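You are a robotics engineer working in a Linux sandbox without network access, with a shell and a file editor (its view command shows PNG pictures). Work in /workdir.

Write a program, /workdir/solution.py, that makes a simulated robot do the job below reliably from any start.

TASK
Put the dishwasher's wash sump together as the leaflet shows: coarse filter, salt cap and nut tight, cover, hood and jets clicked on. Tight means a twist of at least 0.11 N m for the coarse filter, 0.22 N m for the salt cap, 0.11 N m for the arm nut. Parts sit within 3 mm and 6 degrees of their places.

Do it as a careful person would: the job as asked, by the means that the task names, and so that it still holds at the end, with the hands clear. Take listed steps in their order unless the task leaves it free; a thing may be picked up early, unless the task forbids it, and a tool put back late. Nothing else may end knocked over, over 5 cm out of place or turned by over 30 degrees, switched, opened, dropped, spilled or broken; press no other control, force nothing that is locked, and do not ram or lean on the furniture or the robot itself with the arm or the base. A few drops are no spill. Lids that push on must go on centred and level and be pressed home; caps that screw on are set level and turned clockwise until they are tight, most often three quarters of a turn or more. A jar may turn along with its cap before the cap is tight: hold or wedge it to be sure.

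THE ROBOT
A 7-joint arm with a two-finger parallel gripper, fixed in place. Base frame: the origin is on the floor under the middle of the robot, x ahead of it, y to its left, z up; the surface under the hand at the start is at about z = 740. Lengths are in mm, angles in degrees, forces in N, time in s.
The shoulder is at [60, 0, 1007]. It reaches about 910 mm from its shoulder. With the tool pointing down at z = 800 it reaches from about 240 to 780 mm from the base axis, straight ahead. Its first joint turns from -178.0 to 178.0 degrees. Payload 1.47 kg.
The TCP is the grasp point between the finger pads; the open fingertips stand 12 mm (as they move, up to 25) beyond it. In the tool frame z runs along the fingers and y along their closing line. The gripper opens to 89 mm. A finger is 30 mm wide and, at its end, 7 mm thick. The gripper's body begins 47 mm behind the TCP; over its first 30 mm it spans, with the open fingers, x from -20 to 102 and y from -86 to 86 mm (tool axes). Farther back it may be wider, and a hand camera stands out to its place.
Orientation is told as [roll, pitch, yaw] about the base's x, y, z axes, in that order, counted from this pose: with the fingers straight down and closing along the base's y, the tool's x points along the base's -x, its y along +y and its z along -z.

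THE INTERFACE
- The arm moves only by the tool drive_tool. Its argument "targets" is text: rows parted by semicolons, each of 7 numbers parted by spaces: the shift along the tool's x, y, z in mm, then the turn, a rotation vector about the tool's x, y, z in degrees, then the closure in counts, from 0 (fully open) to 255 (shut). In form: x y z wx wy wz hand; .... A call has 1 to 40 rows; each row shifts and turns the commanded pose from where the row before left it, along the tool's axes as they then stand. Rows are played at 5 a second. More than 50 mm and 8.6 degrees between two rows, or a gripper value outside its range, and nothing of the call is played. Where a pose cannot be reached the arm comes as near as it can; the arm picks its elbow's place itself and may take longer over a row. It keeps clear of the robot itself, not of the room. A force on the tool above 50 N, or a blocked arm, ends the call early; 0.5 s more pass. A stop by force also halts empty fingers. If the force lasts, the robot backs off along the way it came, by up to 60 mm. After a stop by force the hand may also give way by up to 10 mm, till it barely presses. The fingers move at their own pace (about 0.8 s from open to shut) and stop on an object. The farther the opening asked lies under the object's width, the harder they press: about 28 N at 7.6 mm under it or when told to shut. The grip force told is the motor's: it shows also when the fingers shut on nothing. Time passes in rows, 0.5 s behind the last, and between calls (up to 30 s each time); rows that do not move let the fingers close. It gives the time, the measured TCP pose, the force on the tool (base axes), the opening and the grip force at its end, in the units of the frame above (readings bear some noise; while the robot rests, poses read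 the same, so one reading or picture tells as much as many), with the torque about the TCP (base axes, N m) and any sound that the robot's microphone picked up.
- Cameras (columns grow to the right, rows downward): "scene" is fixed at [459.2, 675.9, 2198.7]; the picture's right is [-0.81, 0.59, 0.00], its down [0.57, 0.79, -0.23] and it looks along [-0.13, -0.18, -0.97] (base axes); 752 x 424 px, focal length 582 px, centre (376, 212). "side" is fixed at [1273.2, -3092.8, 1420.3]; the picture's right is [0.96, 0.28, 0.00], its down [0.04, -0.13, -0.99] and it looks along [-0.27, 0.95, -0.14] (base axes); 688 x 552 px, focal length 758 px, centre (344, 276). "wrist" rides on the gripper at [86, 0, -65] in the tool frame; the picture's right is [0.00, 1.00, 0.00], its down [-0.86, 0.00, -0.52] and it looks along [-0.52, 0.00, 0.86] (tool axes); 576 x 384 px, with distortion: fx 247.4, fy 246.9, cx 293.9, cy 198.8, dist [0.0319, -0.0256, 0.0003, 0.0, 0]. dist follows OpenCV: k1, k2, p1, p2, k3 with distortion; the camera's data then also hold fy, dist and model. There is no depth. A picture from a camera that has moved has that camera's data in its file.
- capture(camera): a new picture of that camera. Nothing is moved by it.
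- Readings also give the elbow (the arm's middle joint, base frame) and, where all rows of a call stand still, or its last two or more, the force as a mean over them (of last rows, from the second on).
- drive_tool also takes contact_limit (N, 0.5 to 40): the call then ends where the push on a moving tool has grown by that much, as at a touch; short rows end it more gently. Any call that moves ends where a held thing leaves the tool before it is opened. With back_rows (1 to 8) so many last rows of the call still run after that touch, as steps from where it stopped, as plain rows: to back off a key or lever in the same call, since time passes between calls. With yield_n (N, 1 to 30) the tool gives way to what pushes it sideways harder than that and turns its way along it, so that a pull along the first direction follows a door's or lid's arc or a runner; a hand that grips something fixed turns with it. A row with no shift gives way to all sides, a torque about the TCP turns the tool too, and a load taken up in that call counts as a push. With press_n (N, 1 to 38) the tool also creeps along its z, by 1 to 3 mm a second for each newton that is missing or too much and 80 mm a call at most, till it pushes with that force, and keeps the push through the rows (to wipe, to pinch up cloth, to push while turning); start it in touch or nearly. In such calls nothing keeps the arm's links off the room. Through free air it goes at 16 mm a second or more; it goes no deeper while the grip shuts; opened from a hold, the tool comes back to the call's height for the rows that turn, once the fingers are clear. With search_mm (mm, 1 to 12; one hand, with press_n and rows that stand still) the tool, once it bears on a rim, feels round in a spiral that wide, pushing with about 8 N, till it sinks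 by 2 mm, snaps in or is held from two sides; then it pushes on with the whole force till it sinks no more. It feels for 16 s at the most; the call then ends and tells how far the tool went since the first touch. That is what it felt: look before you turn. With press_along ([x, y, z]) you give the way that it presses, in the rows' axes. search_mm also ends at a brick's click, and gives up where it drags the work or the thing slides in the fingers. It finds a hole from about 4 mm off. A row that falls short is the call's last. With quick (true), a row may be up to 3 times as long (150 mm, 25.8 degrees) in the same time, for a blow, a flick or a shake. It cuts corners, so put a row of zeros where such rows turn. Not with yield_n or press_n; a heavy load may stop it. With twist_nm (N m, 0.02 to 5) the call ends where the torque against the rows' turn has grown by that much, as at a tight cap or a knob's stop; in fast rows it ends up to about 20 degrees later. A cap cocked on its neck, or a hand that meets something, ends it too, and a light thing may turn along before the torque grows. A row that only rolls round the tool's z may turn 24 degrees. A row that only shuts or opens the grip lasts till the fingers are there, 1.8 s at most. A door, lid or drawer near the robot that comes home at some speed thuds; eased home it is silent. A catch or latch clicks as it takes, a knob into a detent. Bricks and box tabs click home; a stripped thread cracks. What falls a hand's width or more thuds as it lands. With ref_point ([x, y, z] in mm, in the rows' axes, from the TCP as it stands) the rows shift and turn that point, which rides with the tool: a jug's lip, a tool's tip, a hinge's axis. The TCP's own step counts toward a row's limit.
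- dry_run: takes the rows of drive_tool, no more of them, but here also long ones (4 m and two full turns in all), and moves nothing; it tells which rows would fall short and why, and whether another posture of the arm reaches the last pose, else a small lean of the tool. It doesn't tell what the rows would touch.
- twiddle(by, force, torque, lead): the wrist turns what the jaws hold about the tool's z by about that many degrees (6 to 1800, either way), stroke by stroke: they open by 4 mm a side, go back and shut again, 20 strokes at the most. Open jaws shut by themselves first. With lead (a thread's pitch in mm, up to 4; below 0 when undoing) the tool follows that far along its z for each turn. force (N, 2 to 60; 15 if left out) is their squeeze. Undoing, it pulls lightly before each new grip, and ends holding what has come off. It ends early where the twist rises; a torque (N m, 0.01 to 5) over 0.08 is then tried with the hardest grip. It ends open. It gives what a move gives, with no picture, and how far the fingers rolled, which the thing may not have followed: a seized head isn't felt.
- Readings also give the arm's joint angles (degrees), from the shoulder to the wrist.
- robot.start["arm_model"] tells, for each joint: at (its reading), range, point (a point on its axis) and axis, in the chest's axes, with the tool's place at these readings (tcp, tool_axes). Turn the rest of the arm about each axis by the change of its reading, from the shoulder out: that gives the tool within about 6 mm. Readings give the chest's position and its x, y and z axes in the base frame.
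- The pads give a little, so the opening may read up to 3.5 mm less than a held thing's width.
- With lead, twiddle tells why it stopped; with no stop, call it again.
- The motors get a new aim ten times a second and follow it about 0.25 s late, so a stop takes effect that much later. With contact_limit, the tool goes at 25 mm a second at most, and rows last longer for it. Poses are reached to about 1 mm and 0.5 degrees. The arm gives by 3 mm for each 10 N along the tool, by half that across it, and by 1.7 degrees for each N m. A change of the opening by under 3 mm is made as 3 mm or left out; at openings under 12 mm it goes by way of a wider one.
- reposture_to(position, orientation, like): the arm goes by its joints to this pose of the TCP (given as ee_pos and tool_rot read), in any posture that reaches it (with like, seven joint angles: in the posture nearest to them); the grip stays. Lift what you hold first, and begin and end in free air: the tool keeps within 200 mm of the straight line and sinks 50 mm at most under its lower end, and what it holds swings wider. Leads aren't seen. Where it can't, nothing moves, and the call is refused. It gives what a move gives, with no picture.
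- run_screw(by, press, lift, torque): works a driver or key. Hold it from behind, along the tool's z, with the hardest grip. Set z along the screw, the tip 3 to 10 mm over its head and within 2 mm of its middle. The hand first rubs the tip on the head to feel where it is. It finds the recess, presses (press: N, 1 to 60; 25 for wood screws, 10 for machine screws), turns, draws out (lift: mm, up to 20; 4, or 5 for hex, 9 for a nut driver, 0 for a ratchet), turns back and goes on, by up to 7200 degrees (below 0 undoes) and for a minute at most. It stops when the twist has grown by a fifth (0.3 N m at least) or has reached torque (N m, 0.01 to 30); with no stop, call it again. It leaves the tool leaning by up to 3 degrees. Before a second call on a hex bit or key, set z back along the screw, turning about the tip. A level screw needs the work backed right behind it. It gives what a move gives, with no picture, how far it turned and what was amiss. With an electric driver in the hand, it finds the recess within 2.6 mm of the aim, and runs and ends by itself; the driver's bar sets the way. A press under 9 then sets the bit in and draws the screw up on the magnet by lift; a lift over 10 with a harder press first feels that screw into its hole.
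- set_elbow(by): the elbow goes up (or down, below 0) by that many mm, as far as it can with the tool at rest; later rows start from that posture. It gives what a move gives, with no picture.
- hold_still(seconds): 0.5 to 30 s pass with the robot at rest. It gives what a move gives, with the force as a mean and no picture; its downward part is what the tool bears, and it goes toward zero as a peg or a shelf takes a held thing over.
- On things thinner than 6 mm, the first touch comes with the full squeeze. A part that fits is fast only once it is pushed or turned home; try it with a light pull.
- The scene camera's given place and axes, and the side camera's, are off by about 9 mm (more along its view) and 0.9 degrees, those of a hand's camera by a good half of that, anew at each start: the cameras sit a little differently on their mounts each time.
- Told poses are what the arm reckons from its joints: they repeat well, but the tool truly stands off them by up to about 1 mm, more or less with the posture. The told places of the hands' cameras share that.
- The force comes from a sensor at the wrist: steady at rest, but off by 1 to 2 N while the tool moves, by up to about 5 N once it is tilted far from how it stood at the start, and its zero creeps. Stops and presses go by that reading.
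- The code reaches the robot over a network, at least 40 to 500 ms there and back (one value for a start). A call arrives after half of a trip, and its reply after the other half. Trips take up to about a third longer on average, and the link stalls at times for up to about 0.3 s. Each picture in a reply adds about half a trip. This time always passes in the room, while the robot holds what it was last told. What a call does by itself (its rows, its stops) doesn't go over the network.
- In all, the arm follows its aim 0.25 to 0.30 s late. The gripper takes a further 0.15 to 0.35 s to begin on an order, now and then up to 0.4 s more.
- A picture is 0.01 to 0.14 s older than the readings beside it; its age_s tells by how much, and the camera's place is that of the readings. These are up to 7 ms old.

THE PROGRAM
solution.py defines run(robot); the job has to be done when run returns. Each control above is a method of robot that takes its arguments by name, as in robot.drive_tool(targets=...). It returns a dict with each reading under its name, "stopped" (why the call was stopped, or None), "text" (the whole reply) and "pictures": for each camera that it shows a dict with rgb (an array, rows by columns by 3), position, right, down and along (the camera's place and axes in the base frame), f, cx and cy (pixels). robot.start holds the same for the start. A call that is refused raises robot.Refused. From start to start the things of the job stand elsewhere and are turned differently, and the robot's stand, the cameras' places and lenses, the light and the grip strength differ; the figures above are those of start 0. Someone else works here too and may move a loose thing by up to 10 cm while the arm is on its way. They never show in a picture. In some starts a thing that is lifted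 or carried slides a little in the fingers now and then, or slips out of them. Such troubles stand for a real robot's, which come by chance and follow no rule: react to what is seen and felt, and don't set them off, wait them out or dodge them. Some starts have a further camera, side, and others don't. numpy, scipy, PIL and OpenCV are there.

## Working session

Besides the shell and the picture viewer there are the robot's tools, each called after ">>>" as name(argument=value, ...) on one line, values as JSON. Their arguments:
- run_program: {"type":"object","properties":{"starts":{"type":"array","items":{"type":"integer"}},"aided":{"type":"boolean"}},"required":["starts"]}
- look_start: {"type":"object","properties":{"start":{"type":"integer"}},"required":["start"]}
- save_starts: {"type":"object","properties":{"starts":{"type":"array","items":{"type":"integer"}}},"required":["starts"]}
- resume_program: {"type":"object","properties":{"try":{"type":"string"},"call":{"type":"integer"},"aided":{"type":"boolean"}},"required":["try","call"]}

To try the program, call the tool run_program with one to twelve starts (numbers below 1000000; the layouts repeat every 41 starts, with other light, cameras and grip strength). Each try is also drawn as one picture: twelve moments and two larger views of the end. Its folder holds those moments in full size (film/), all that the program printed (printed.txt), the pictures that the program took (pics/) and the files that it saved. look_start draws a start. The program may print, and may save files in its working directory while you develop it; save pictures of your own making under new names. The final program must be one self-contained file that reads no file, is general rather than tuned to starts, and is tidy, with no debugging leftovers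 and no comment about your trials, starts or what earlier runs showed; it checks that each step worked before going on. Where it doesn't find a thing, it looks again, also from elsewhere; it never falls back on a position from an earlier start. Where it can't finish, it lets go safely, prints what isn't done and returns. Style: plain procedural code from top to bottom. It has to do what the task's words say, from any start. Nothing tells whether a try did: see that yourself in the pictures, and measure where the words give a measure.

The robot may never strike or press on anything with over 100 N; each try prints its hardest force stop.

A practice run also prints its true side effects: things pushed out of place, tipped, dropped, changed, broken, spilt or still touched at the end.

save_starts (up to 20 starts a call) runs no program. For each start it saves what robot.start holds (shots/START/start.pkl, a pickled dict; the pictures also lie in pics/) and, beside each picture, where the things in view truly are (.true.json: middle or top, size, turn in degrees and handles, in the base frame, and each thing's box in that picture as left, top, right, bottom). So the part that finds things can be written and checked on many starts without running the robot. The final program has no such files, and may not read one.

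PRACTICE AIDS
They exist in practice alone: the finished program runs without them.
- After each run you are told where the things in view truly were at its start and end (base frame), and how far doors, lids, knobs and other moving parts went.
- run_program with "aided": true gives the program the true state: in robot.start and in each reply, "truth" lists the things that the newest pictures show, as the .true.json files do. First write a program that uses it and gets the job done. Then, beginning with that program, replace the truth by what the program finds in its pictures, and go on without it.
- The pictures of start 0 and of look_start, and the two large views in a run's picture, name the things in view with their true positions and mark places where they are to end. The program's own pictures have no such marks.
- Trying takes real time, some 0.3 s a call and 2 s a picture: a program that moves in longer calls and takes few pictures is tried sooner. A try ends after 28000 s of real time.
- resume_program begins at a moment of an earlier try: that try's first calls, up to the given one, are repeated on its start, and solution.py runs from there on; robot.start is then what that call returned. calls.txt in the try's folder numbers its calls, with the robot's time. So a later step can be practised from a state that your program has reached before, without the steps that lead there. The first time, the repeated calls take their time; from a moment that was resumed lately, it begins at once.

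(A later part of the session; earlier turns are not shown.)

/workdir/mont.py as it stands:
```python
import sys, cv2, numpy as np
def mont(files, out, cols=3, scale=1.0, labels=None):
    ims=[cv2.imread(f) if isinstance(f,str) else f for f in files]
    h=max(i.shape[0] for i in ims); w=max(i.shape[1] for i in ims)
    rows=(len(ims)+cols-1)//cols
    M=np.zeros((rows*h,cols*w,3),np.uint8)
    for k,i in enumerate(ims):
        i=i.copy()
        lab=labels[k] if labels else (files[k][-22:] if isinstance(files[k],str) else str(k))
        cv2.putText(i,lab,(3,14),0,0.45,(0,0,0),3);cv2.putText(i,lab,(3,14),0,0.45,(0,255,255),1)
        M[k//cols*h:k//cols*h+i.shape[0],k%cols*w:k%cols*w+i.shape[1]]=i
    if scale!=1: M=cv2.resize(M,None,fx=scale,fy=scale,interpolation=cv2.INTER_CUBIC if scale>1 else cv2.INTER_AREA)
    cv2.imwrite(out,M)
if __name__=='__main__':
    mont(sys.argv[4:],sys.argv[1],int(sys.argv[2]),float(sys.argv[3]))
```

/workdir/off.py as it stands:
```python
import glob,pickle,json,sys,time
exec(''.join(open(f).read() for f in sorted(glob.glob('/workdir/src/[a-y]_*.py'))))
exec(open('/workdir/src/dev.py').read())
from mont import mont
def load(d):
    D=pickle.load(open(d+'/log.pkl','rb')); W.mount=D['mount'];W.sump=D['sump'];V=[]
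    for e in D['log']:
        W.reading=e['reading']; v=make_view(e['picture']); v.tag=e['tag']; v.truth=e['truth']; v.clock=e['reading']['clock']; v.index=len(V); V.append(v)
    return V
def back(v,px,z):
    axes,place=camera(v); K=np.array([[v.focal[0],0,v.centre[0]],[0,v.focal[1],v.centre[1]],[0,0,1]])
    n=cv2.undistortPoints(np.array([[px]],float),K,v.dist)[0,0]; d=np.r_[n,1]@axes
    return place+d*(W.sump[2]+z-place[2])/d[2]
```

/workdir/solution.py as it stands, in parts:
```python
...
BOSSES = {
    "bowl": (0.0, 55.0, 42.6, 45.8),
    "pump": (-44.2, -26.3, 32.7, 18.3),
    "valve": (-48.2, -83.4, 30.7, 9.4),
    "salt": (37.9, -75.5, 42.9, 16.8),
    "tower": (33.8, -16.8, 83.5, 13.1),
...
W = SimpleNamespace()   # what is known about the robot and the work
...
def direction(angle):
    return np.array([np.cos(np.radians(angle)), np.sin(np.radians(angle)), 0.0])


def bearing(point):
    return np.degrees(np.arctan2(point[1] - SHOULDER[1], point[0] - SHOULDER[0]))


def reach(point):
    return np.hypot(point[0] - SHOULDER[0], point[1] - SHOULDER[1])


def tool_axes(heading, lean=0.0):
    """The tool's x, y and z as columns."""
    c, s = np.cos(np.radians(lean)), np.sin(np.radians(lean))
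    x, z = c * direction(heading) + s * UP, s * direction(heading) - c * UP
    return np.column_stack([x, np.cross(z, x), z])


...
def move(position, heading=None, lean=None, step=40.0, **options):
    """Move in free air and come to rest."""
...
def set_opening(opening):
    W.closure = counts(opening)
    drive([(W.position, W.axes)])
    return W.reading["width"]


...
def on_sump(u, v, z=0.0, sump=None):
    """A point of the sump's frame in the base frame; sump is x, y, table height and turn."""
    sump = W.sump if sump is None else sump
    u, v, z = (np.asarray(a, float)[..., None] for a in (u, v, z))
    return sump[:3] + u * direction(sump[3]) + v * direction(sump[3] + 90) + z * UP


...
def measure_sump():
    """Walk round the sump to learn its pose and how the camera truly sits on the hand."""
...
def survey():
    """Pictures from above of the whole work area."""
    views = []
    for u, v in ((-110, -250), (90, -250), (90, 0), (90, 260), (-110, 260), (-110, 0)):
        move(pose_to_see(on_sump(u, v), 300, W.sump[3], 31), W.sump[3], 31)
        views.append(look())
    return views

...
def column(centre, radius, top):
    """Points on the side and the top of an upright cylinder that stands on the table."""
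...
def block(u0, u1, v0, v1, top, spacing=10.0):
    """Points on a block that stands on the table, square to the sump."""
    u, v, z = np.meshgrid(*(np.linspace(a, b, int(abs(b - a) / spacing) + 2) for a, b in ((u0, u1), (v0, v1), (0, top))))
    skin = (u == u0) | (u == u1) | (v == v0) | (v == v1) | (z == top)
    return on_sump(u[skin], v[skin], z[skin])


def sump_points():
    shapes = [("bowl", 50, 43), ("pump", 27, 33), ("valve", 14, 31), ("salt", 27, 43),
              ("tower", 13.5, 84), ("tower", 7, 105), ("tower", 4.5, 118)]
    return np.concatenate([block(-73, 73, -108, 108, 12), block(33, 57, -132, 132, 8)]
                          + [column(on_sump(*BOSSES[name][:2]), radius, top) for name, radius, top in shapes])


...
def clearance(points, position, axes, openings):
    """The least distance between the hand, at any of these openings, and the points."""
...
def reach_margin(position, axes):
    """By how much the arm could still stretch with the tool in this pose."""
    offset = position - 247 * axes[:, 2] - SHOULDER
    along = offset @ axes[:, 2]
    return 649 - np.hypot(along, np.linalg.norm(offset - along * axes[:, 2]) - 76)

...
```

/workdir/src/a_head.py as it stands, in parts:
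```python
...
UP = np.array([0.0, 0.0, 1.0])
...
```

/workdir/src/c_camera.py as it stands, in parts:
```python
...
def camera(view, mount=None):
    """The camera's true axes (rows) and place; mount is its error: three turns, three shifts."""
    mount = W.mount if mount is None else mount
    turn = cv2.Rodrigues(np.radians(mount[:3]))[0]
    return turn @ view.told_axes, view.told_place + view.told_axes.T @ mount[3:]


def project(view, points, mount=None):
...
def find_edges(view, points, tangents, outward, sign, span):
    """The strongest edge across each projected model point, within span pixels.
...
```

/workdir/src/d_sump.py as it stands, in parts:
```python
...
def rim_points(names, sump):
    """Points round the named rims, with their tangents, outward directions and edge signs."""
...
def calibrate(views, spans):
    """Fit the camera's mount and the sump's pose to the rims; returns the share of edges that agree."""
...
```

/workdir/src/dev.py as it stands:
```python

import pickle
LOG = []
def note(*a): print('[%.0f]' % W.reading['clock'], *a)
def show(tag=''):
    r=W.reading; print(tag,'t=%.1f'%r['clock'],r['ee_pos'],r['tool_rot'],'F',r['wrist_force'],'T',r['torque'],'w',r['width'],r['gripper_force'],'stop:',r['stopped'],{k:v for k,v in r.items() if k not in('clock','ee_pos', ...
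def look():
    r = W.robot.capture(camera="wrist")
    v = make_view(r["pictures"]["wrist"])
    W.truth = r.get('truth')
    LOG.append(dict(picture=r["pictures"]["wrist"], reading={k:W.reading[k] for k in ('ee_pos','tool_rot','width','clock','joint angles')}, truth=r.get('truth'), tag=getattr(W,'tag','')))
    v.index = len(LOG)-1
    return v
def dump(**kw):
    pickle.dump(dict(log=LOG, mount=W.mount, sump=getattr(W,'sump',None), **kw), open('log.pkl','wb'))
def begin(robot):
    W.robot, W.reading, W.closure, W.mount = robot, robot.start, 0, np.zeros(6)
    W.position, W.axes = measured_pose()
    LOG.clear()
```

View /workdir/v/a.png

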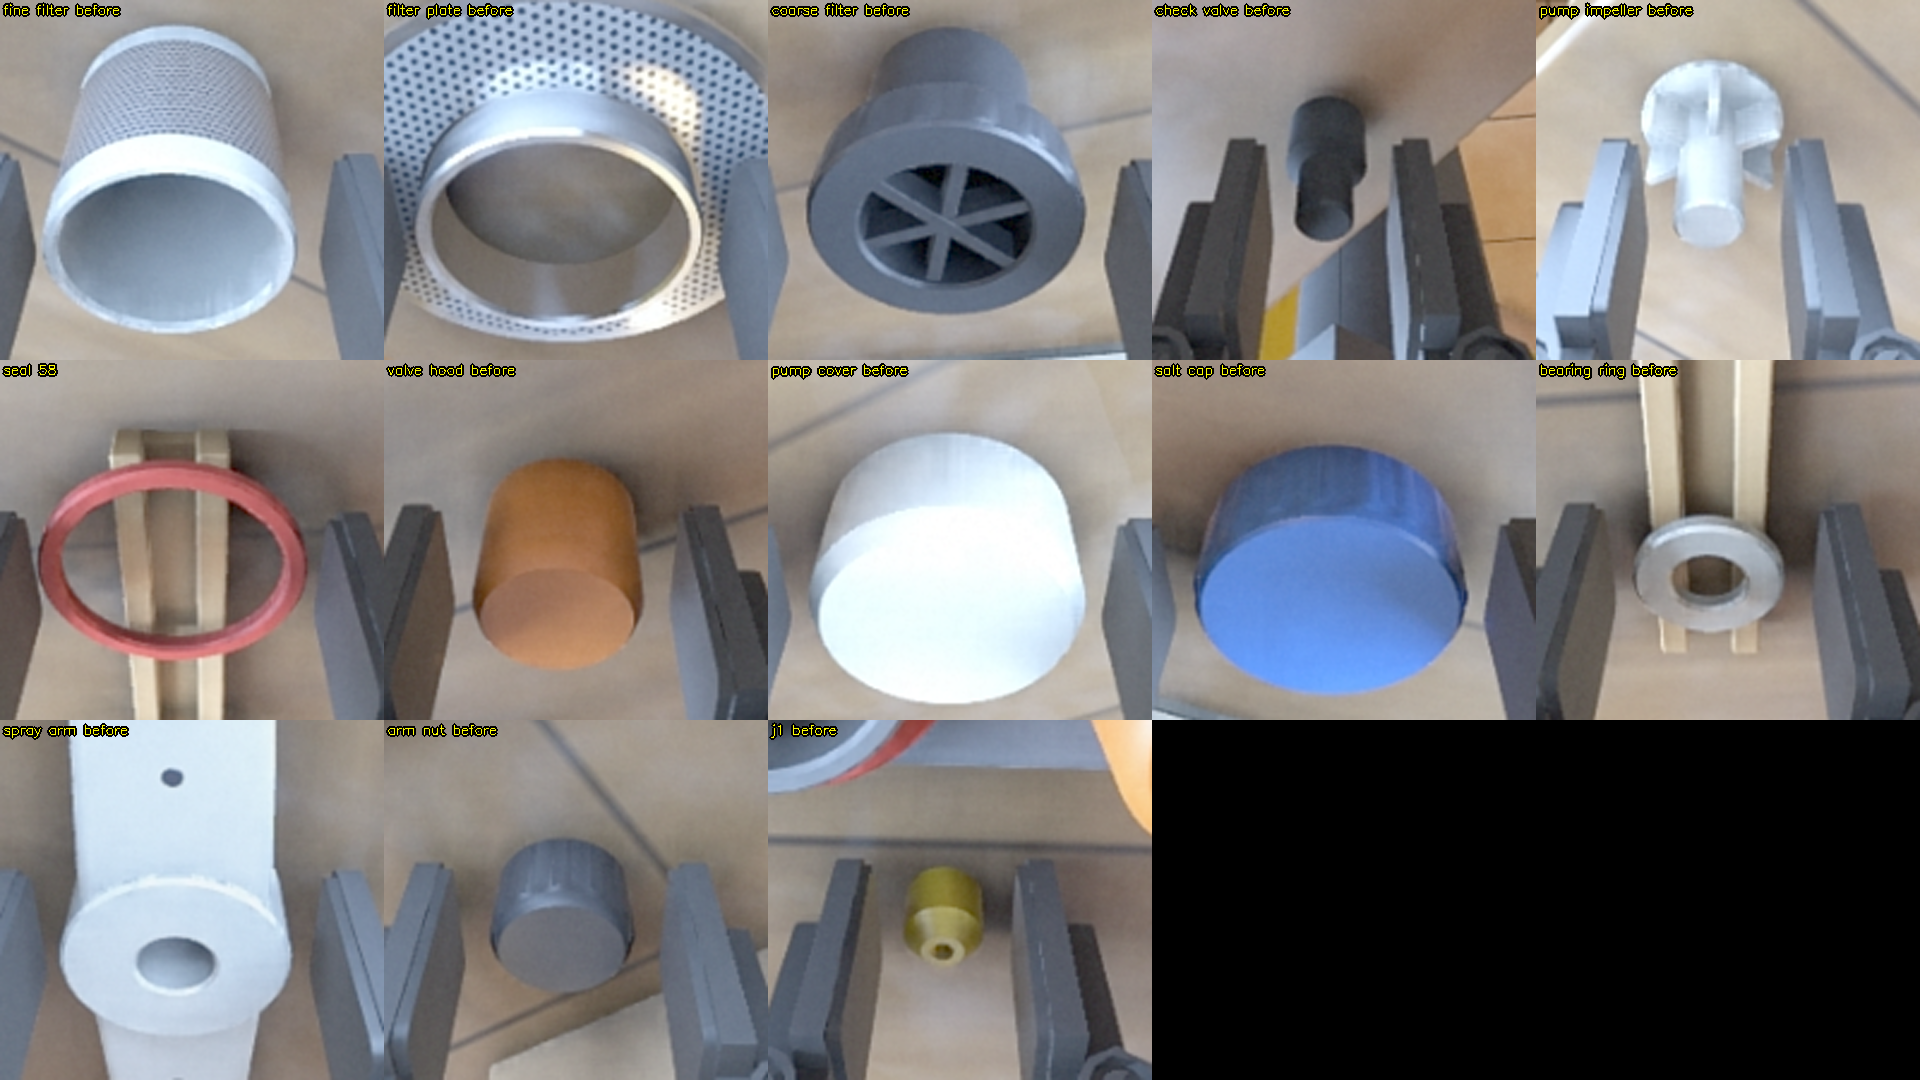

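```bash
cd /workdir && cat > prof.py <<'E'
exec(open('off.py').read())
PROF={
'fine filter':[(20.3,0),(23.5,0),(23.5,46),(20.3,46)],
'filter plate':[(24.3,4),(44,4),(44,0),(45,0),(45,4),(49,4),(49,7),(27.5,7),(27.5,19),(24.3,19)],
'coarse filter':[(16.5,0),(19.5,0),(19.5,36),(26.5,36),(26.5,46.5),(25,48),(16.5,48)],
'check valve':[(0,0),(8.8,0),(8.8,18),(5.7,21),(5.7,32),(0,32)],
'pump impeller':[(2,0),(16.5,0),(16.5,2),(6.8,2),(6.8,34),(0,34)],
'pump seal':[(22.3,0),(26.5,0),(26.5,4),(22.3,4)],
'valve hood':[(13.3,0),(16.3,0),(16.3,26),(14,29),(0,29),(0,26),(13.3,26)],
'pump cover':[(22,0),(26,0),(26,23),(24,26),(0,26),(0,23),(22,23)],
'salt seal':[(21.5,0),(25.5,0),(25.5,4),(21.5,4)],
'salt cap':[(22,0),(26,0),(26,18),(24.5,20),(0,20),(0,17),(22,17)],
'bearing ring':[(7.2,0),(14.5,0),(14.5,4),(7.2,4)],
'spray arm':[(7.2,0),(21.5,0),(21.5,18),(7.2,18)],
'arm nut':[(4,0),(13.8,0),(13.8,15),(12,18),(0,18),(0,14),(4,14)],
'spray jet':[(4.7,0),(7.8,0),(7.8,12),(4,16),(1.8,16),(1.8,10),(4.7,10)]}
def solid(profile):
    m=np.zeros((260,260),np.uint8); cv2.fillPoly(m,[np.round((np.array(profile)+[0,2])*4*16).astype(np.int32)],1,shift=4); m[:,:2]=m[:,2:3]
    return cv2.erode(m,np.ones((3,3),np.uint8))
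def outline_idx(profile,eye):
    """eye in the part's frame. returns (vertex a, vertex b, share, angle, is_circle)"""
    P=np.array(profile,float); out=[]
    for i,(r,z) in enumerate(P):
        if r>0:
            for a in np.linspace(0,2*np.pi,int(np.clip(2.5*r,16,60)),endpoint=False): out.append((i,i,0,a,1))
        j=(i+1)%len(P); dr,dz=P[j]-P[i]
        if dz>3 and r>0:
            c=(dz*r+dr*(eye[2]-z))/(dz*np.hypot(*eye[:2])+1e-9)
            if abs(c)<1:
                for s in (-1,1):
                    for t in np.linspace(0,1,int(dz/2.5)+2)[1:-1]: out.append((i,j,t,np.arctan2(eye[1],eye[0])+s*np.arccos(c),0))
    out=np.array(out); p,t,o=pts(P,out)
    d=eye-p; d/=np.linalg.norm(d,axis=1,keepdims=True); ray=p[:,None]+d[:,None]*np.arange(0.7,90,1.0)[:,None]
    m=solid(profile); hid=m[np.clip(((ray[...,2]+2)*4+.5).astype(int),0,259),np.clip((np.hypot(ray[...,0],ray[...,1])*4+.5).astype(int),0,259)].any(1)
    return out[~hid]
def pts(P,idx):
    i,j=idx[:,0].astype(int),idx[:,1].astype(int); rz=P[i]+idx[:,2:3]*(P[j]-P[i]); a=idx[:,3]; o=np.column_stack([np.cos(a),np.sin(a),0*a])
    d=P[j]-P[i]; t=np.where(idx[:,4:]>0,np.cross(UP,o),d[:,:1]*o+d[:,1:]*UP)
    return rz[:,:1]*o+rz[:,1:]*UP,t/np.linalg.norm(t,axis=1,keepdims=True),o
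FOOT={t['name']:np.array([*t['centre'][:2],t['foot_top_z'][0]],float) for t in json.load(open('shots/3/pics/000_scene.true.json'))['things'][::-1]}
def overlay(v,name,foot,profile,k=3.2,half=62):
    c=project(v,foot+max(z for r,z in profile)/2*UP); x0,y0=int(c[0])-half,int(c[1])-half
    I=cv2.warpAffine(v.rgb[...,::-1],np.array([[k,0,-k*x0],[0,k,-k*y0]]),(int(2*half*k),)*2,flags=cv2.INTER_CUBIC); I=(255*(I/255)**0.65).astype(np.uint8)
    p=pts(np.array(profile,float),outline_idx(profile,camera(v)[1]-foot))[0]
    for q in project(v,foot+p): cv2.circle(I,tuple(np.round((q-[x0,y0])*k*16).astype(int)),14,(0,0,255) if 'seal' not in name else (255,255,0),-1,cv2.LINE_AA,4)
    return I
if __name__=='__main__':
    ims=[];lab=[]
    for r,tags in (('009',['fine filter before','filter plate before','coarse filter before']),('010',['check valve before','pump impeller before','seal 58']),('012',['valve hood before','pump cover before']),('013',['salt cap before']),('014',['bearing ring before','spray arm before','arm nut before']),('018',['j1 before'])):
        V=load('runs/%s_start3'%r)
        for t in tags:
            v=[v for v in V if v.tag==t][0]; n={'seal 58':'pump seal','j1 before':'spray jet'}.get(t,t[:-7])
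            f=FOOT[n]+([2,-1,0] if n=='bearing ring' else 0)
            ims.append(overlay(v,n,f,PROF[n],*((1.9,104) if 'plate' in n else (2.6,76)))); lab.append(n)
    mont(ims,'v/a.png',5,1,lab)
E
python prof.py
```

```text
(no output)
```

View /workdir/v/a.png

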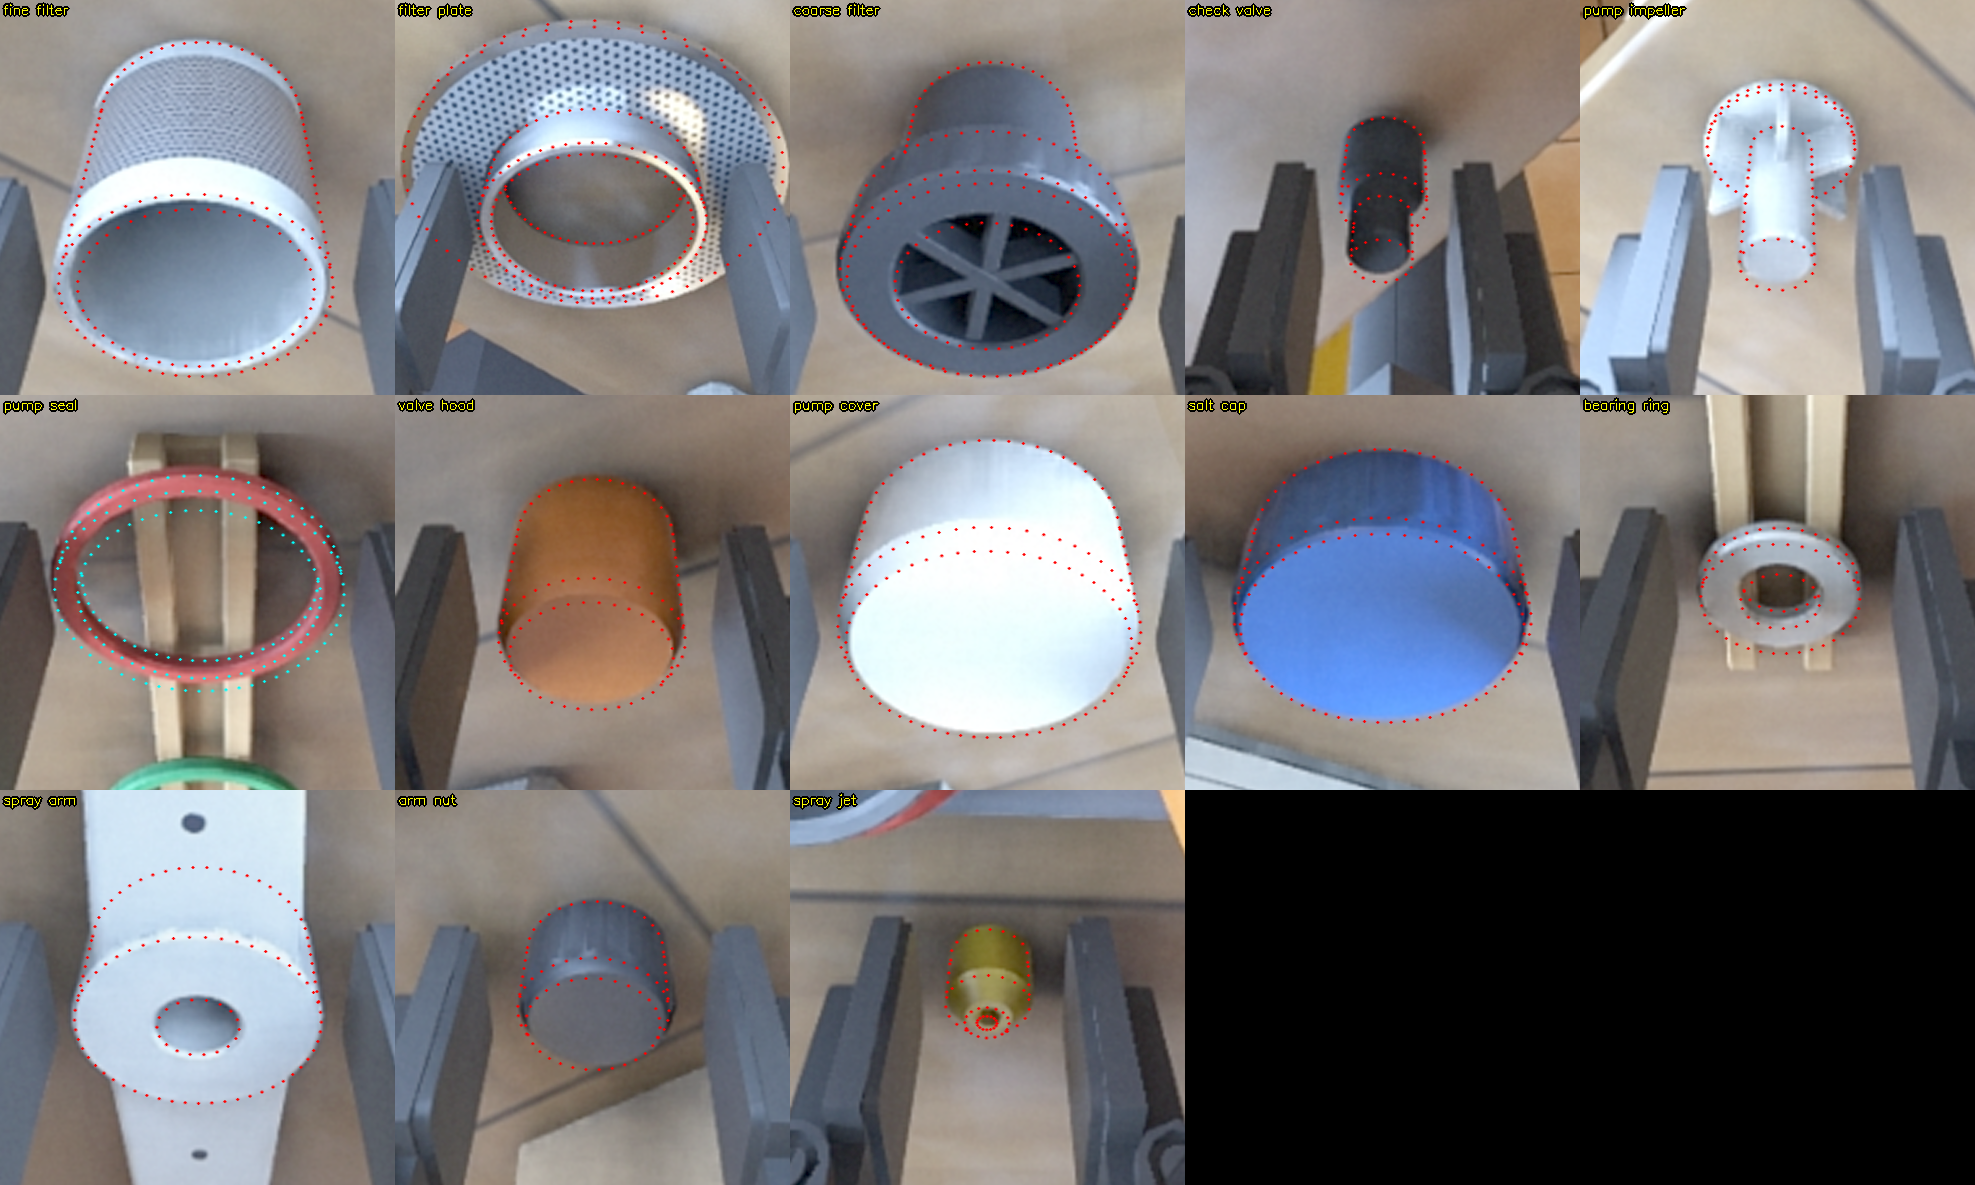

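```bash
cd /workdir && cat > e15.py <<'E'
def run(robot):
    begin(robot)
    T=[t for t in robot.start['truth']]
    try:
        W.tag='cal'; measure_sump(); set_opening(88)
        W.tag='survey'; survey()
        for e in LOG:
            for t in e['truth'] or []:
                if not any(t['name']==s['name'] and np.linalg.norm(np.subtract(t['centre'],s['centre']))<5 for s in T): T.append(t)
        T=[t for t in T if max(t['size'][:2])<100 and 'prong' not in t['name'] and 'hoop' not in t['name'] or t['name']=='spray arm']
        pts=np.concatenate([sump_points(),block(-58,142,-510,-375,111),block(175,300,-200,300,100,15),block(230,300,-200,300,265,15),block(-200,300,390,400,400,20)]+[column(t['centre'],min(t['size'][:2])/2,t['foot_top_z'][1]-740) for t in T])
        targets=[(t['name'],np.array([*t['centre'][:2],t['foot_top_z'][1]])) for t in T]+[(n,on_sump(*b[:3])) for n,b in BOSSES.items()]
        set_opening(80)
        for name,c in targets:
            W.tag='close '+name
            for sw in (-130,0,130):
                h=bearing(c)+sw; A=tool_axes(h)
                for d in range(30,140,10):
                    p=c+d*UP+(1.0*(d+65)-86)*direction(h)
                    if clearance(pts,p,A,[80])>14 and reach_margin(p,A)>15 and reach(p)>230: break
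                else: continue
                move([*W.position[:2],max(W.position[2],900)]); move([*p[:2],max(900,p[2])],h,0); move(p); look()
    finally: dump(things=T)
E
cat src/[a-e]_*.py src/dev.py e15.py > solution.py
```

```text
(no output)
```

>>> run_program(starts=[3,20], aided=true)

```text
start 3: the program ran to its end; ended at 578 s after 266 calls; force stops 0; side effects: none; picture: runs/019_start3/film.png
truly, at the start (base frame, mm): fine filter middle [505.0, 311.0, 763.0], turned -55.0 degrees; filter plate middle [326.0, 304.0, 749.0], turned -65.0 degrees; pump impeller middle [432.0, 370.0, 757.0], turned -79.0 degrees; pump seal middle [590.0, -213.0, 751.0], turned -95.0 degrees; check valve middle [270.0, -271.0, 756.0], turned -31.0 degrees; salt seal middle [506.0, -206.0, 751.0], turned -95.0 degrees; bearing ring middle [431.0, -200.0, 751.0], turned -95.0 degrees; spray arm middle [286.0, 47.0, 752.0], turned -88.0 degrees; coarse filter middle [565.0, 226.0, 764.0], turned -146.0 degrees; pump cover middle [624.0, 340.0, 753.0], turned 133.0 degrees; valve hood middle [370.0, -147.0, 754.0], turned -148.0 degrees; salt cap middle [573.0, -87.0, 750.0], turned -105.0 degrees; arm nut middle [449.0, -271.0, 749.0], turned 22.0 degrees; spray jet middle [338.0, 9.0, 748.0], turned 106.0 degrees; spray jet middle [265.0, -150.0, 748.0], turned -167.0 degrees; spray jet middle [403.0, -89.0, 748.0], turned -168.0 degrees
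truly, at the end (base frame, mm): fine filter middle [505.0, 311.0, 763.0], turned -55.0 degrees; filter plate middle [326.0, 304.0, 749.0], turned -65.0 degrees; pump seal middle [590.0, -213.0, 751.0], turned -95.0 degrees; bearing ring middle [431.0, -200.0, 751.0], turned -95.0 degrees; spray arm middle [286.0, 47.0, 752.0], turned -88.0 degrees; coarse filter middle [565.0, 226.0, 764.0], turned -146.0 degrees; valve hood middle [370.0, -147.0, 754.0], turned -148.0 degrees; salt cap middle [573.0, -87.0, 750.0], turned -105.0 degrees; arm nut middle [449.0, -271.0, 749.0], turned 22.0 degrees; spray jet middle [338.0, 9.0, 748.0], turned 106.0 degrees; spray jet middle [403.0, -89.0, 748.0], turned -168.0 degrees; sump leaflet middle [760.0, 65.0, 873.0], turned -97.0 degrees; ring rest middle [511.0, -206.0, 744.0], turned -95.0 degrees; prong tip middle [348.0, -318.0, 749.0], turned -90.0 degrees; plate hoop middle [476.0, -370.0, 798.0], turned 0.0 degrees; plate hoop middle [510.0, -370.0, 798.0], turned 0.0 degrees
[7] sump score (np.float32(0.39961588), array([ 566.,  254.,  740., -160.]))
[11] sump score (np.float32(0.4135052), array([542., 352., 740.,   8.]))
[17] sump score (np.float32(0.4135052), array([542., 352., 740.,   8.]))
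[21] sump score (np.float32(0.68790895), array([450.,  62., 740.,   0.]))
[52] sump [4.5358e+02 5.9780e+01 7.4006e+02 3.2000e-01] mount [ 0.21  0.16  0.21  2.79 -6.17 -5.45] agreement 0.76

start 20: the program ran to its end; ended at 557 s after 264 calls; force stops 0; side effects: none; picture: runs/019_start20/film.png
truly, at the start (base frame, mm): fine filter middle [562.0, 258.0, 763.0], turned -170.0 degrees; filter plate middle [315.0, 222.0, 749.0], turned -74.0 degrees; pump impeller middle [534.0, 183.0, 757.0], turned 137.0 degrees; pump seal middle [508.0, -329.0, 751.0], turned -98.0 degrees; check valve middle [388.0, -201.0, 756.0], turned -139.0 degrees; salt seal middle [424.0, -317.0, 751.0], turned -98.0 degrees; bearing ring middle [349.0, -306.0, 751.0], turned -98.0 degrees; spray arm middle [292.0, -6.0, 752.0], turned -91.0 degrees; coarse filter middle [541.0, 112.0, 764.0], turned -85.0 degrees; pump cover middle [433.0, 141.0, 753.0], turned -179.0 degrees; valve hood middle [576.0, -75.0, 754.0], turned 175.0 degrees; salt cap middle [475.0, -198.0, 750.0], turned -78.0 degrees; arm nut middle [328.0, -223.0, 749.0], turned -19.0 degrees; spray jet middle [343.0, -156.0, 748.0], turned 97.0 degrees; spray jet middle [346.0, 52.0, 748.0], turned 179.0 degrees; spray jet middle [284.0, -303.0, 748.0], turned 123.0 degrees
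truly, at the end (base frame, mm): fine filter middle [562.0, 258.0, 763.0], turned -170.0 degrees; filter plate middle [315.0, 222.0, 749.0], turned -74.0 degrees; pump impeller middle [534.0, 183.0, 757.0], turned 137.0 degrees; pump seal middle [508.0, -329.0, 751.0], turned -98.0 degrees; check valve middle [388.0, -201.0, 756.0], turned -139.0 degrees; salt seal middle [424.0, -317.0, 751.0], turned -98.0 degrees; bearing ring middle [349.0, -306.0, 751.0], turned -98.0 degrees; spray arm middle [292.0, -6.0, 752.0], turned -91.0 degrees; coarse filter middle [541.0, 112.0, 764.0], turned -85.0 degrees; pump cover middle [433.0, 141.0, 753.0], turned -179.0 degrees; valve hood middle [576.0, -75.0, 754.0], turned 175.0 degrees; salt cap middle [475.0, -198.0, 750.0], turned -78.0 degrees; arm nut middle [328.0, -223.0, 749.0], turned -19.0 degrees; spray jet middle [343.0, -156.0, 748.0], turned 97.0 degrees; spray jet middle [346.0, 52.0, 748.0], turned 179.0 degrees; spray jet middle [284.0, -303.0, 748.0], turned 123.0 degrees
[10] sump score (np.float32(0.45638537), array([454., -42., 740.,   0.]))
[40] sump [ 4.5254e+02 -4.0570e+01  7.4015e+02  1.7000e-01] mount [ 0.02  0.16 -0.01  2.01  0.71  4.41] agreement 0.73625
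```

```bash
ls /workdir/runs
```

```text
003_start3
004_start14
005_start3
006_start3
007_start3
008_start0
008_start1
008_start10
008_start11
008_start2
008_start3
008_start4
008_start5
008_start6
008_start7
008_start8
008_start9
009_start3
010_start3
011_start3
012_start3
013_start3
014_start3
015_start3
016_start3
017_start3
018_start3
019_start20
019_start3
```

```bash
cd /workdir && cat > ba2.py <<'E'
exec(open('prof.py').read().split("if __name__")[0])
from scipy.sparse import lil_matrix
PROF.update({
'filter plate':[(24.3,4),(49,4),(49,7),(27.5,7),(27.5,19),(24.3,19)],
'coarse filter':[(16.5,0),(19.5,0),(19.5,36),(26.5,36),(26.5,47.5),(16.5,48)],
'salt cap':[(22,0),(26,0),(26,18.5),(25,20),(0,20),(0,17),(22,17)],
'spray arm':[(7.2,0),(7.5,0),(7.5,14),(21.5,14),(21.5,18),(7.2,18)]})
runs=['runs/019_start3','runs/019_start20']; R=[]
for r in runs:
    V=load(r); T=pickle.load(open(r+'/log.pkl','rb'))['things']; R.append(dict(V=V,T=T,mount=W.mount.copy(),sump=W.sump.copy()))
names=list(PROF); x0=[]; sig=[]
def add(v,s):
    v=np.ravel(v).astype(float); i=len(x0); x0.extend(v); sig.extend(np.broadcast_to(s,v.shape)); return np.arange(i,i+len(v))
IP={n:add(PROF[n],np.ravel([[0.7 if r>0 else 1e-3,0.15 if z==0 else 0.25 if z==max(b for a,b in PROF[n]) else 1.0] for r,z in PROF[n]])) for n in names}
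IB=add([[*b[:2],round(b[2]+0.2),b[3]] for b in BOSSES.values()],np.tile([0.5,0.5,0.5,1],5))
for r in R:
    r['im']=add(r['mount'],[1,1,1,10,10,10]); r['is']=add(r['sump'][[0,1,3]],[5,5,1]); r['it']=[add([*t['centre'][:2],t['foot_top_z'][0]],[0.6,0.6,0.03 if t['foot_top_z'][0]==740 else 0.2]) for t in r['T']]
x0=np.array(x0);sig=np.array(sig);x=x0.copy()
def model(x,o):
    if o['kind']=='part': p,t,w=pts(x[IP[o['n']]].reshape(-1,2),o['idx']); return p+x[o['it']],t,w,0
    global BOSSES
    BOSSES=dict(zip(BOSSES,x[IB].reshape(-1,4))); s=x[o['r']['is']]
    return rim_points(list(BOSSES),np.array([s[0],s[1],740,s[2]]))
for it,span in enumerate((2.5,2,1.5,1.5)):
    O=[]
    for r in R:
        W.mount=x[r['im']]
        for v in r['V']:
            obs=[]
            if v.tag=='cal' or v.tag[6:] in BOSSES: obs.append(dict(kind='sump',dep=np.r_[IB,r['is']]))
            for t,i in zip(r['T'],r['it']):
                if v.tag=='close '+t['name'] and np.linalg.norm(camera(v)[1]-x[i])<230 and np.linalg.norm(project(v,x[i])-[290,240])<60:
                    obs.append(dict(kind='part',n=t['name'],it=i,idx=outline_idx(x[IP[t['name']]].reshape(-1,2),camera(v)[1]-x[i]),dep=np.r_[IP[t['name']],i]))
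            for o in obs:
                o.update(v=v,r=r); px,nr,st=find_edges(v,*model(x,o),span); o['ok']=st>0.2; o['px']=px[o['ok']];o['nr']=nr[o['ok']]; O.append(o)
    def res1(x,o): return ((project(o['v'],model(x,o)[0][o['ok']],x[o['r']['im']])-o['px'])*o['nr']).sum(1)
    for k in range(2):
        H=np.diag(1/sig**2); g=(x-x0)/sig**2
        for o in O:
            e=res1(x,o); dep=np.r_[o['dep'],o['r']['im']]; J=np.zeros((len(e),len(dep)))
            for c,d in enumerate(dep): y=x.copy();y[d]+=0.01;J[:,c]=(res1(y,o)-e)/0.01
            w=1/(1+(e/0.4)**2)/1.0**2; H[np.ix_(dep,dep)]+=J.T@(J*w[:,None]); g[dep]+=J.T@(e*w); o['e']=e
        x-=np.linalg.solve(H,g)
    print(span,len(O),np.median(abs(np.concatenate([o['e'] for o in O]))).round(3))
np.set_printoptions(suppress=True,linewidth=200)
for n in names: print(repr(n),':',[tuple(a) for a in x[IP[n]].reshape(-1,2).round(1).tolist()], np.median(abs(np.concatenate([o['e'] for o in O if o.get('n')==n] or [[0]]))).round(2))
print(x[IB].reshape(-1,4).round(2))
for r in R:
    print(x[r['im']].round(2),r['mount'].round(2),x[r['is']].round(2),r['sump'].round(2)); D=np.array([x[i]-x0[i] for i in r['it']]); print(D.mean(0).round(2),D.std(0).round(2))
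pickle.dump((x,IP,IB,[{k:r[k] for k in('im','is','it')} for r in R]),open('ba2.pkl','wb'))
ims=[];lab=[]
for n in names:
    for o in [o for o in O if o.get('n')==n][1:5:3]:
        W.mount=x[o['r']['im']]; ims.append(overlay(o['v'],n,x[o['it']],x[IP[n]].reshape(-1,2),*((1.6,86) if 'plate' in n else (2.5,55) if PROF[n][1][0]>17 else (4,34)))); lab.append(n)
mont(ims,'v/a.png',7,1,lab)
E
time python ba2.py
```

```text
2.5 129 0.363
2 129 0.305
1.5 128 0.277
1.5 128 0.269
'fine filter' : [(20.4, 0.0), (24.0, 0.1), (23.8, 45.6), (20.9, 45.3)] 0.27
'filter plate' : [(24.7, 4.6), (48.9, 4.7), (50.1, 7.7), (27.7, 6.7), (27.1, 18.9), (24.8, 18.3)] 0.35
'coarse filter' : [(16.5, 0.0), (19.0, 0.1), (19.8, 36.0), (27.0, 35.6), (26.4, 47.6), (17.0, 47.4)] 0.33
'check valve' : [(0.0, 0.0), (8.5, 0.1), (9.1, 15.8), (6.0, 21.0), (5.4, 31.8), (0.0, 32.0)] 0.4
'pump impeller' : [(2.0, 0.0), (17.1, 0.0), (17.5, 1.2), (7.0, 2.2), (7.2, 33.9), (0.0, 34.0)] 0.33
'pump seal' : [(23.0, 0.0), (26.6, 0.0), (26.7, 3.5), (22.5, 3.4)] 0.31
'valve hood' : [(13.3, 0.0), (16.3, 0.1), (16.4, 26.1), (14.3, 29.1), (0.0, 29.0), (0.0, 26.0), (13.3, 26.0)] 0.29
'pump cover' : [(22.0, 0.0), (25.8, 0.1), (26.2, 22.1), (23.4, 26.1), (0.0, 26.0), (0.0, 23.0), (22.0, 23.0)] 0.21
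'salt seal' : [(22.2, 0.1), (25.5, 0.0), (25.7, 3.6), (21.7, 3.4)] 0.32
'salt cap' : [(22.0, 0.0), (25.9, 0.1), (25.9, 18.2), (24.5, 19.9), (0.0, 20.0), (0.0, 17.0), (22.0, 17.0)] 0.34
'bearing ring' : [(8.0, 0.0), (14.6, 0.0), (15.0, 3.4), (7.2, 3.4)] 0.26
'spray arm' : [(7.2, 0.0), (7.5, 0.0), (7.3, 13.6), (20.9, 15.8), (21.8, 17.9), (7.2, 17.9)] 0.42
'arm nut' : [(4.0, 0.0), (13.8, 0.1), (14.2, 15.5), (12.1, 18.0), (0.0, 18.0), (0.0, 14.0), (4.0, 14.0)] 0.37
'spray jet' : [(4.7, 0.0), (7.6, 0.2), (8.1, 12.0), (4.4, 16.2), (1.4, 15.5), (1.8, 10.0), (4.7, 10.0)] 0.23
[[  0.01  54.86  43.37  45.84]
 [-44.12 -26.28  33.31  18.36]
 [-48.19 -83.36  31.25   9.51]
 [ 37.84 -75.44  43.41  16.85]
 [ 33.77 -16.78  84.13  13.07]]
[ 0.06  0.27  0.07  3.25 -5.38 -5.62] [ 0.21  0.16  0.21  2.79 -6.17 -5.45] [453.58  59.87   0.17] [453.58  59.78 740.06   0.32]
[ 0.51  0.09 -0.02] [0.57 0.3  0.04]
[ 0.03  0.24 -0.04  2.39  0.73  4.6 ] [ 0.02  0.16 -0.01  2.01  0.71  4.41] [452.82 -40.54   0.14] [452.54 -40.57 740.15   0.17]
[-0.29 -0.01 -0.08] [0.34 0.52 0.18]Traceback (most recent call last):
  File "/workdir/ba2.py", line 54, in <module>
    W.mount=x[o['r']['im']]; ims.append(overlay(o['v'],n,x[o['it']],x[IP[n]].reshape(-1,2),*((1.6,86) if 'plate' in n else (2.5,55) if PROF[n][1][0]>17 else (4,34)))); lab.append(n)
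                                        ~~~~~~~^^^^^^^^^^^^^^^^^^^^^^^^^^^^^^^^^^^^^^^^^^^^^^^^^^^^^^^^^^^^^^^^^^^^^^^^^^^^^^^^^^^^^^^^^^^^^^^^^^^^^^^^^^^^^^^^^^^^^^
  File "<string>", line 43, in overlay
cv2.error: OpenCV(4.12.0) /io/opencv/modules/imgproc/src/imgwarp.cpp:2729: error: (-215:Assertion failed) (M0.type() == CV_32F || M0.type() == CV_64F) && M0.rows == 2 && M0.cols == 3 in function 'warpAffine'


real	0m7.401s
user	0m6.013s
sys	0m1.492s
```

View /workdir/v/a.png

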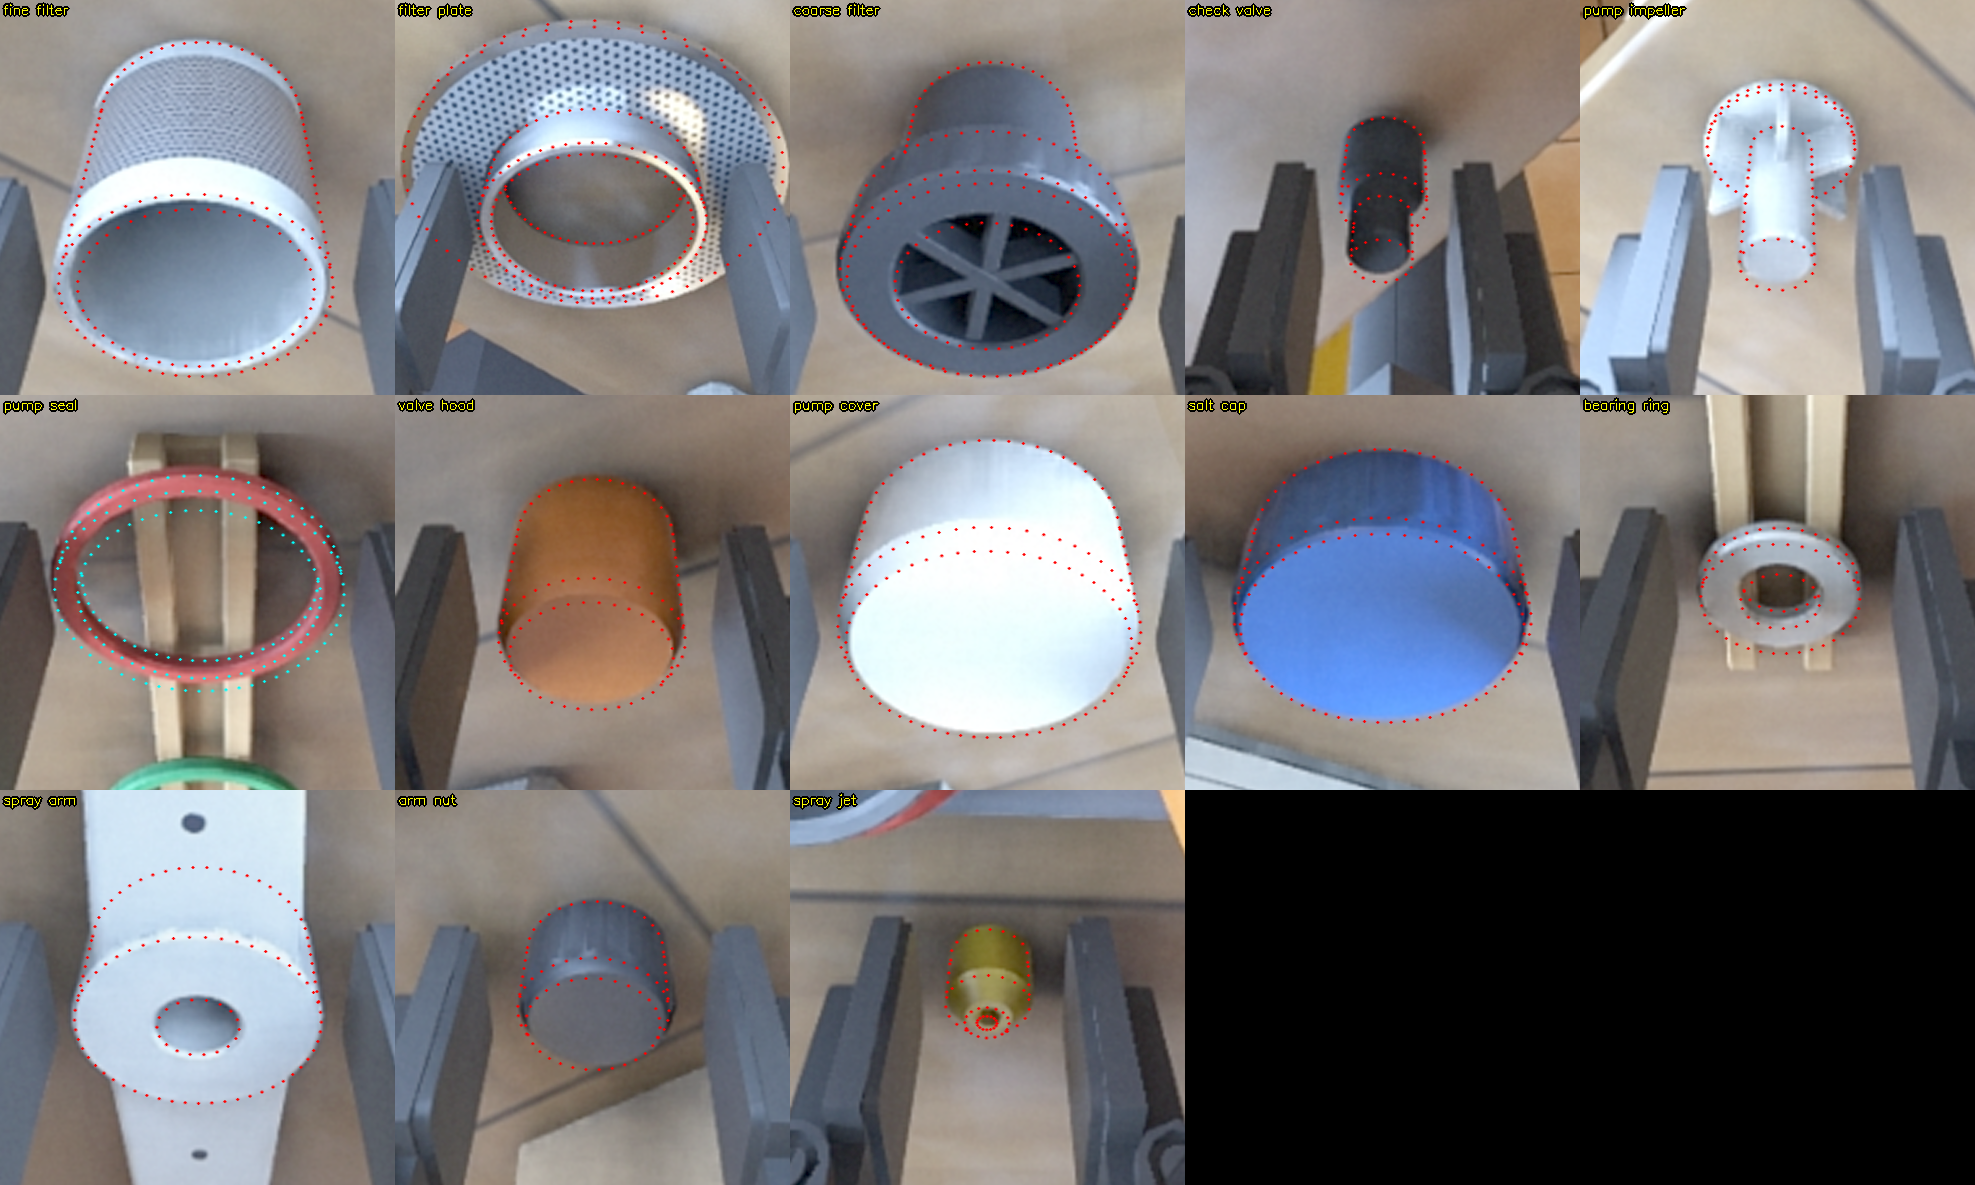

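```bash
cd /workdir && sed -i 's/np.array(\[\[k,0,-k\*x0\],\[0,k,-k\*y0\]\])/np.array([[k,0,-k*x0],[0,k,-k*y0]],float)/' prof.py && python ba2.py >/dev/null; cat > t.py <<'E'
exec(open('off.py').read())
x,IP,IB,R=pickle.load(open('ba2.pkl','rb'))
BOSSES=dict(zip(BOSSES,x[IB].reshape(-1,4)))
np.set_printoptions(suppress=True,linewidth=200,precision=2)
for d,r in zip(['runs/019_start3','runs/019_start20'],R):
    V=load(d); m0,s0=W.mount.copy(),W.sump.copy(); cal=[v for v in V if v.tag=='cal'][-10:]; cl=[v for v in V if v.tag[6:] in BOSSES]
    print([ (v.tag[6:],int(np.linalg.norm(camera(v)[1]-on_sump(*BOSSES[v.tag[6:]][:3])))) for v in cl])
    for lab,S in (('cal',cal),('close',cl),('all',cal+cl),('cal+pump',cal+cl[3:6]),('5cal+pump',cal[::2]+cl[3:6]),('5cal+bowl',cal[::2]+cl[0:3]),('5cal+salt',cal[::2]+cl[9:12])):
        W.mount,W.sump=m0,s0; calibrate(S,(2,1.5,1.5)); m,s=W.mount,W.sump
        v=cl[0]; W.mount=x[r['im']]; P=v.tcp+15*v.tool[:,2]; px=project(v,P); W.mount=m
        e=(back(v,px,P[2]-740)-P)@v.tool
        print('%10s'%lab,m-x[r['im']],s-np.insert(x[r['is']],2,740),'in-hand err',e[:2])
E
python t.py
```

```text
[('bowl', 240), ('bowl', 182), ('bowl', 153), ('pump', 141), ('pump', 183), ('pump', 167), ('valve', 141), ('valve', 154), ('valve', 153), ('salt', 141), ('salt', 183), ('salt', 238), ('tower', 141), ('tower', 140), ('tower', 138)]
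       cal [ 0.14 -0.09  0.09 -0.38 -0.73  0.29] [ 0.   -0.09 -0.57  0.11] in-hand err [ 0.08 -0.13]
     close [-0.04  0.03 -0.02  0.14  0.19 -0.06] [ 0.03  0.07  0.17 -0.02] in-hand err [0.02 0.06]
       all [ 0.05 -0.   -0.01  0.02 -0.4   0.52] [ 0.03  0.   -0.53 -0.01] in-hand err [0.04 0.01]
  cal+pump [ 0.07  0.01 -0.07  0.09 -0.49  0.63] [ 0.06 -0.04 -0.62 -0.07] in-hand err [0.06 0.02]
 5cal+pump [ 0.02  0.09 -0.15  0.36 -0.32  0.72] [ 0.05 -0.05 -0.59 -0.16] in-hand err [0.07 0.08]
 5cal+bowl [ 0.01  0.    0.12  0.01 -0.28  0.32] [-0.03 -0.01 -0.57  0.13] in-hand err [-0.15  0.09]
 5cal+salt [ 0.02 -0.03 -0.01 -0.13 -0.3   0.49] [-0.   -0.1  -0.57  0.01] in-hand err [-0.04 -0.08]
[('bowl', 198), ('bowl', 188), ('bowl', 140), ('pump', 128), ('pump', 244), ('pump', 155), ('valve', 142), ('valve', 187), ('valve', 171), ('salt', 144), ('salt', 159), ('salt', 212), ('tower', 128), ('tower', 131), ('tower', 127)]
       cal [-0.01 -0.04 -0.09 -0.23 -0.02 -0.07] [-0.24 -0.02 -0.48 -0.09] in-hand err [-0.5  -0.22]
     close [ 0.02  0.05 -0.05  0.18 -0.03  0.21] [ 0.18  0.02  0.03 -0.06] in-hand err [0.11 0.06]
       all [ 0.05  0.04 -0.02  0.12 -0.48  0.66] [ 0.04  0.01 -0.61 -0.02] in-hand err [0.13 0.05]
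  cal+pump [ 0.12 -0.12  0.34 -0.56 -0.67  0.45] [-0.22  0.02 -0.51  0.37] in-hand err [ 0.2  -0.14]
 5cal+pump [ 0.12  0.02  0.21 -0.06 -0.69  0.67] [-0.06  0.06 -0.55  0.22] in-hand err [0.29 0.02]
 5cal+bowl [-0.02  0.16 -0.26  0.62 -0.03  0.12] [-0.1  -0.02 -0.4  -0.3 ] in-hand err [-0.27  0.16]
 5cal+salt [ 0.04  0.07  0.04  0.18 -0.34  0.05] [-0.12 -0.11 -0.36  0.04] in-hand err [-0.01  0.07]
```

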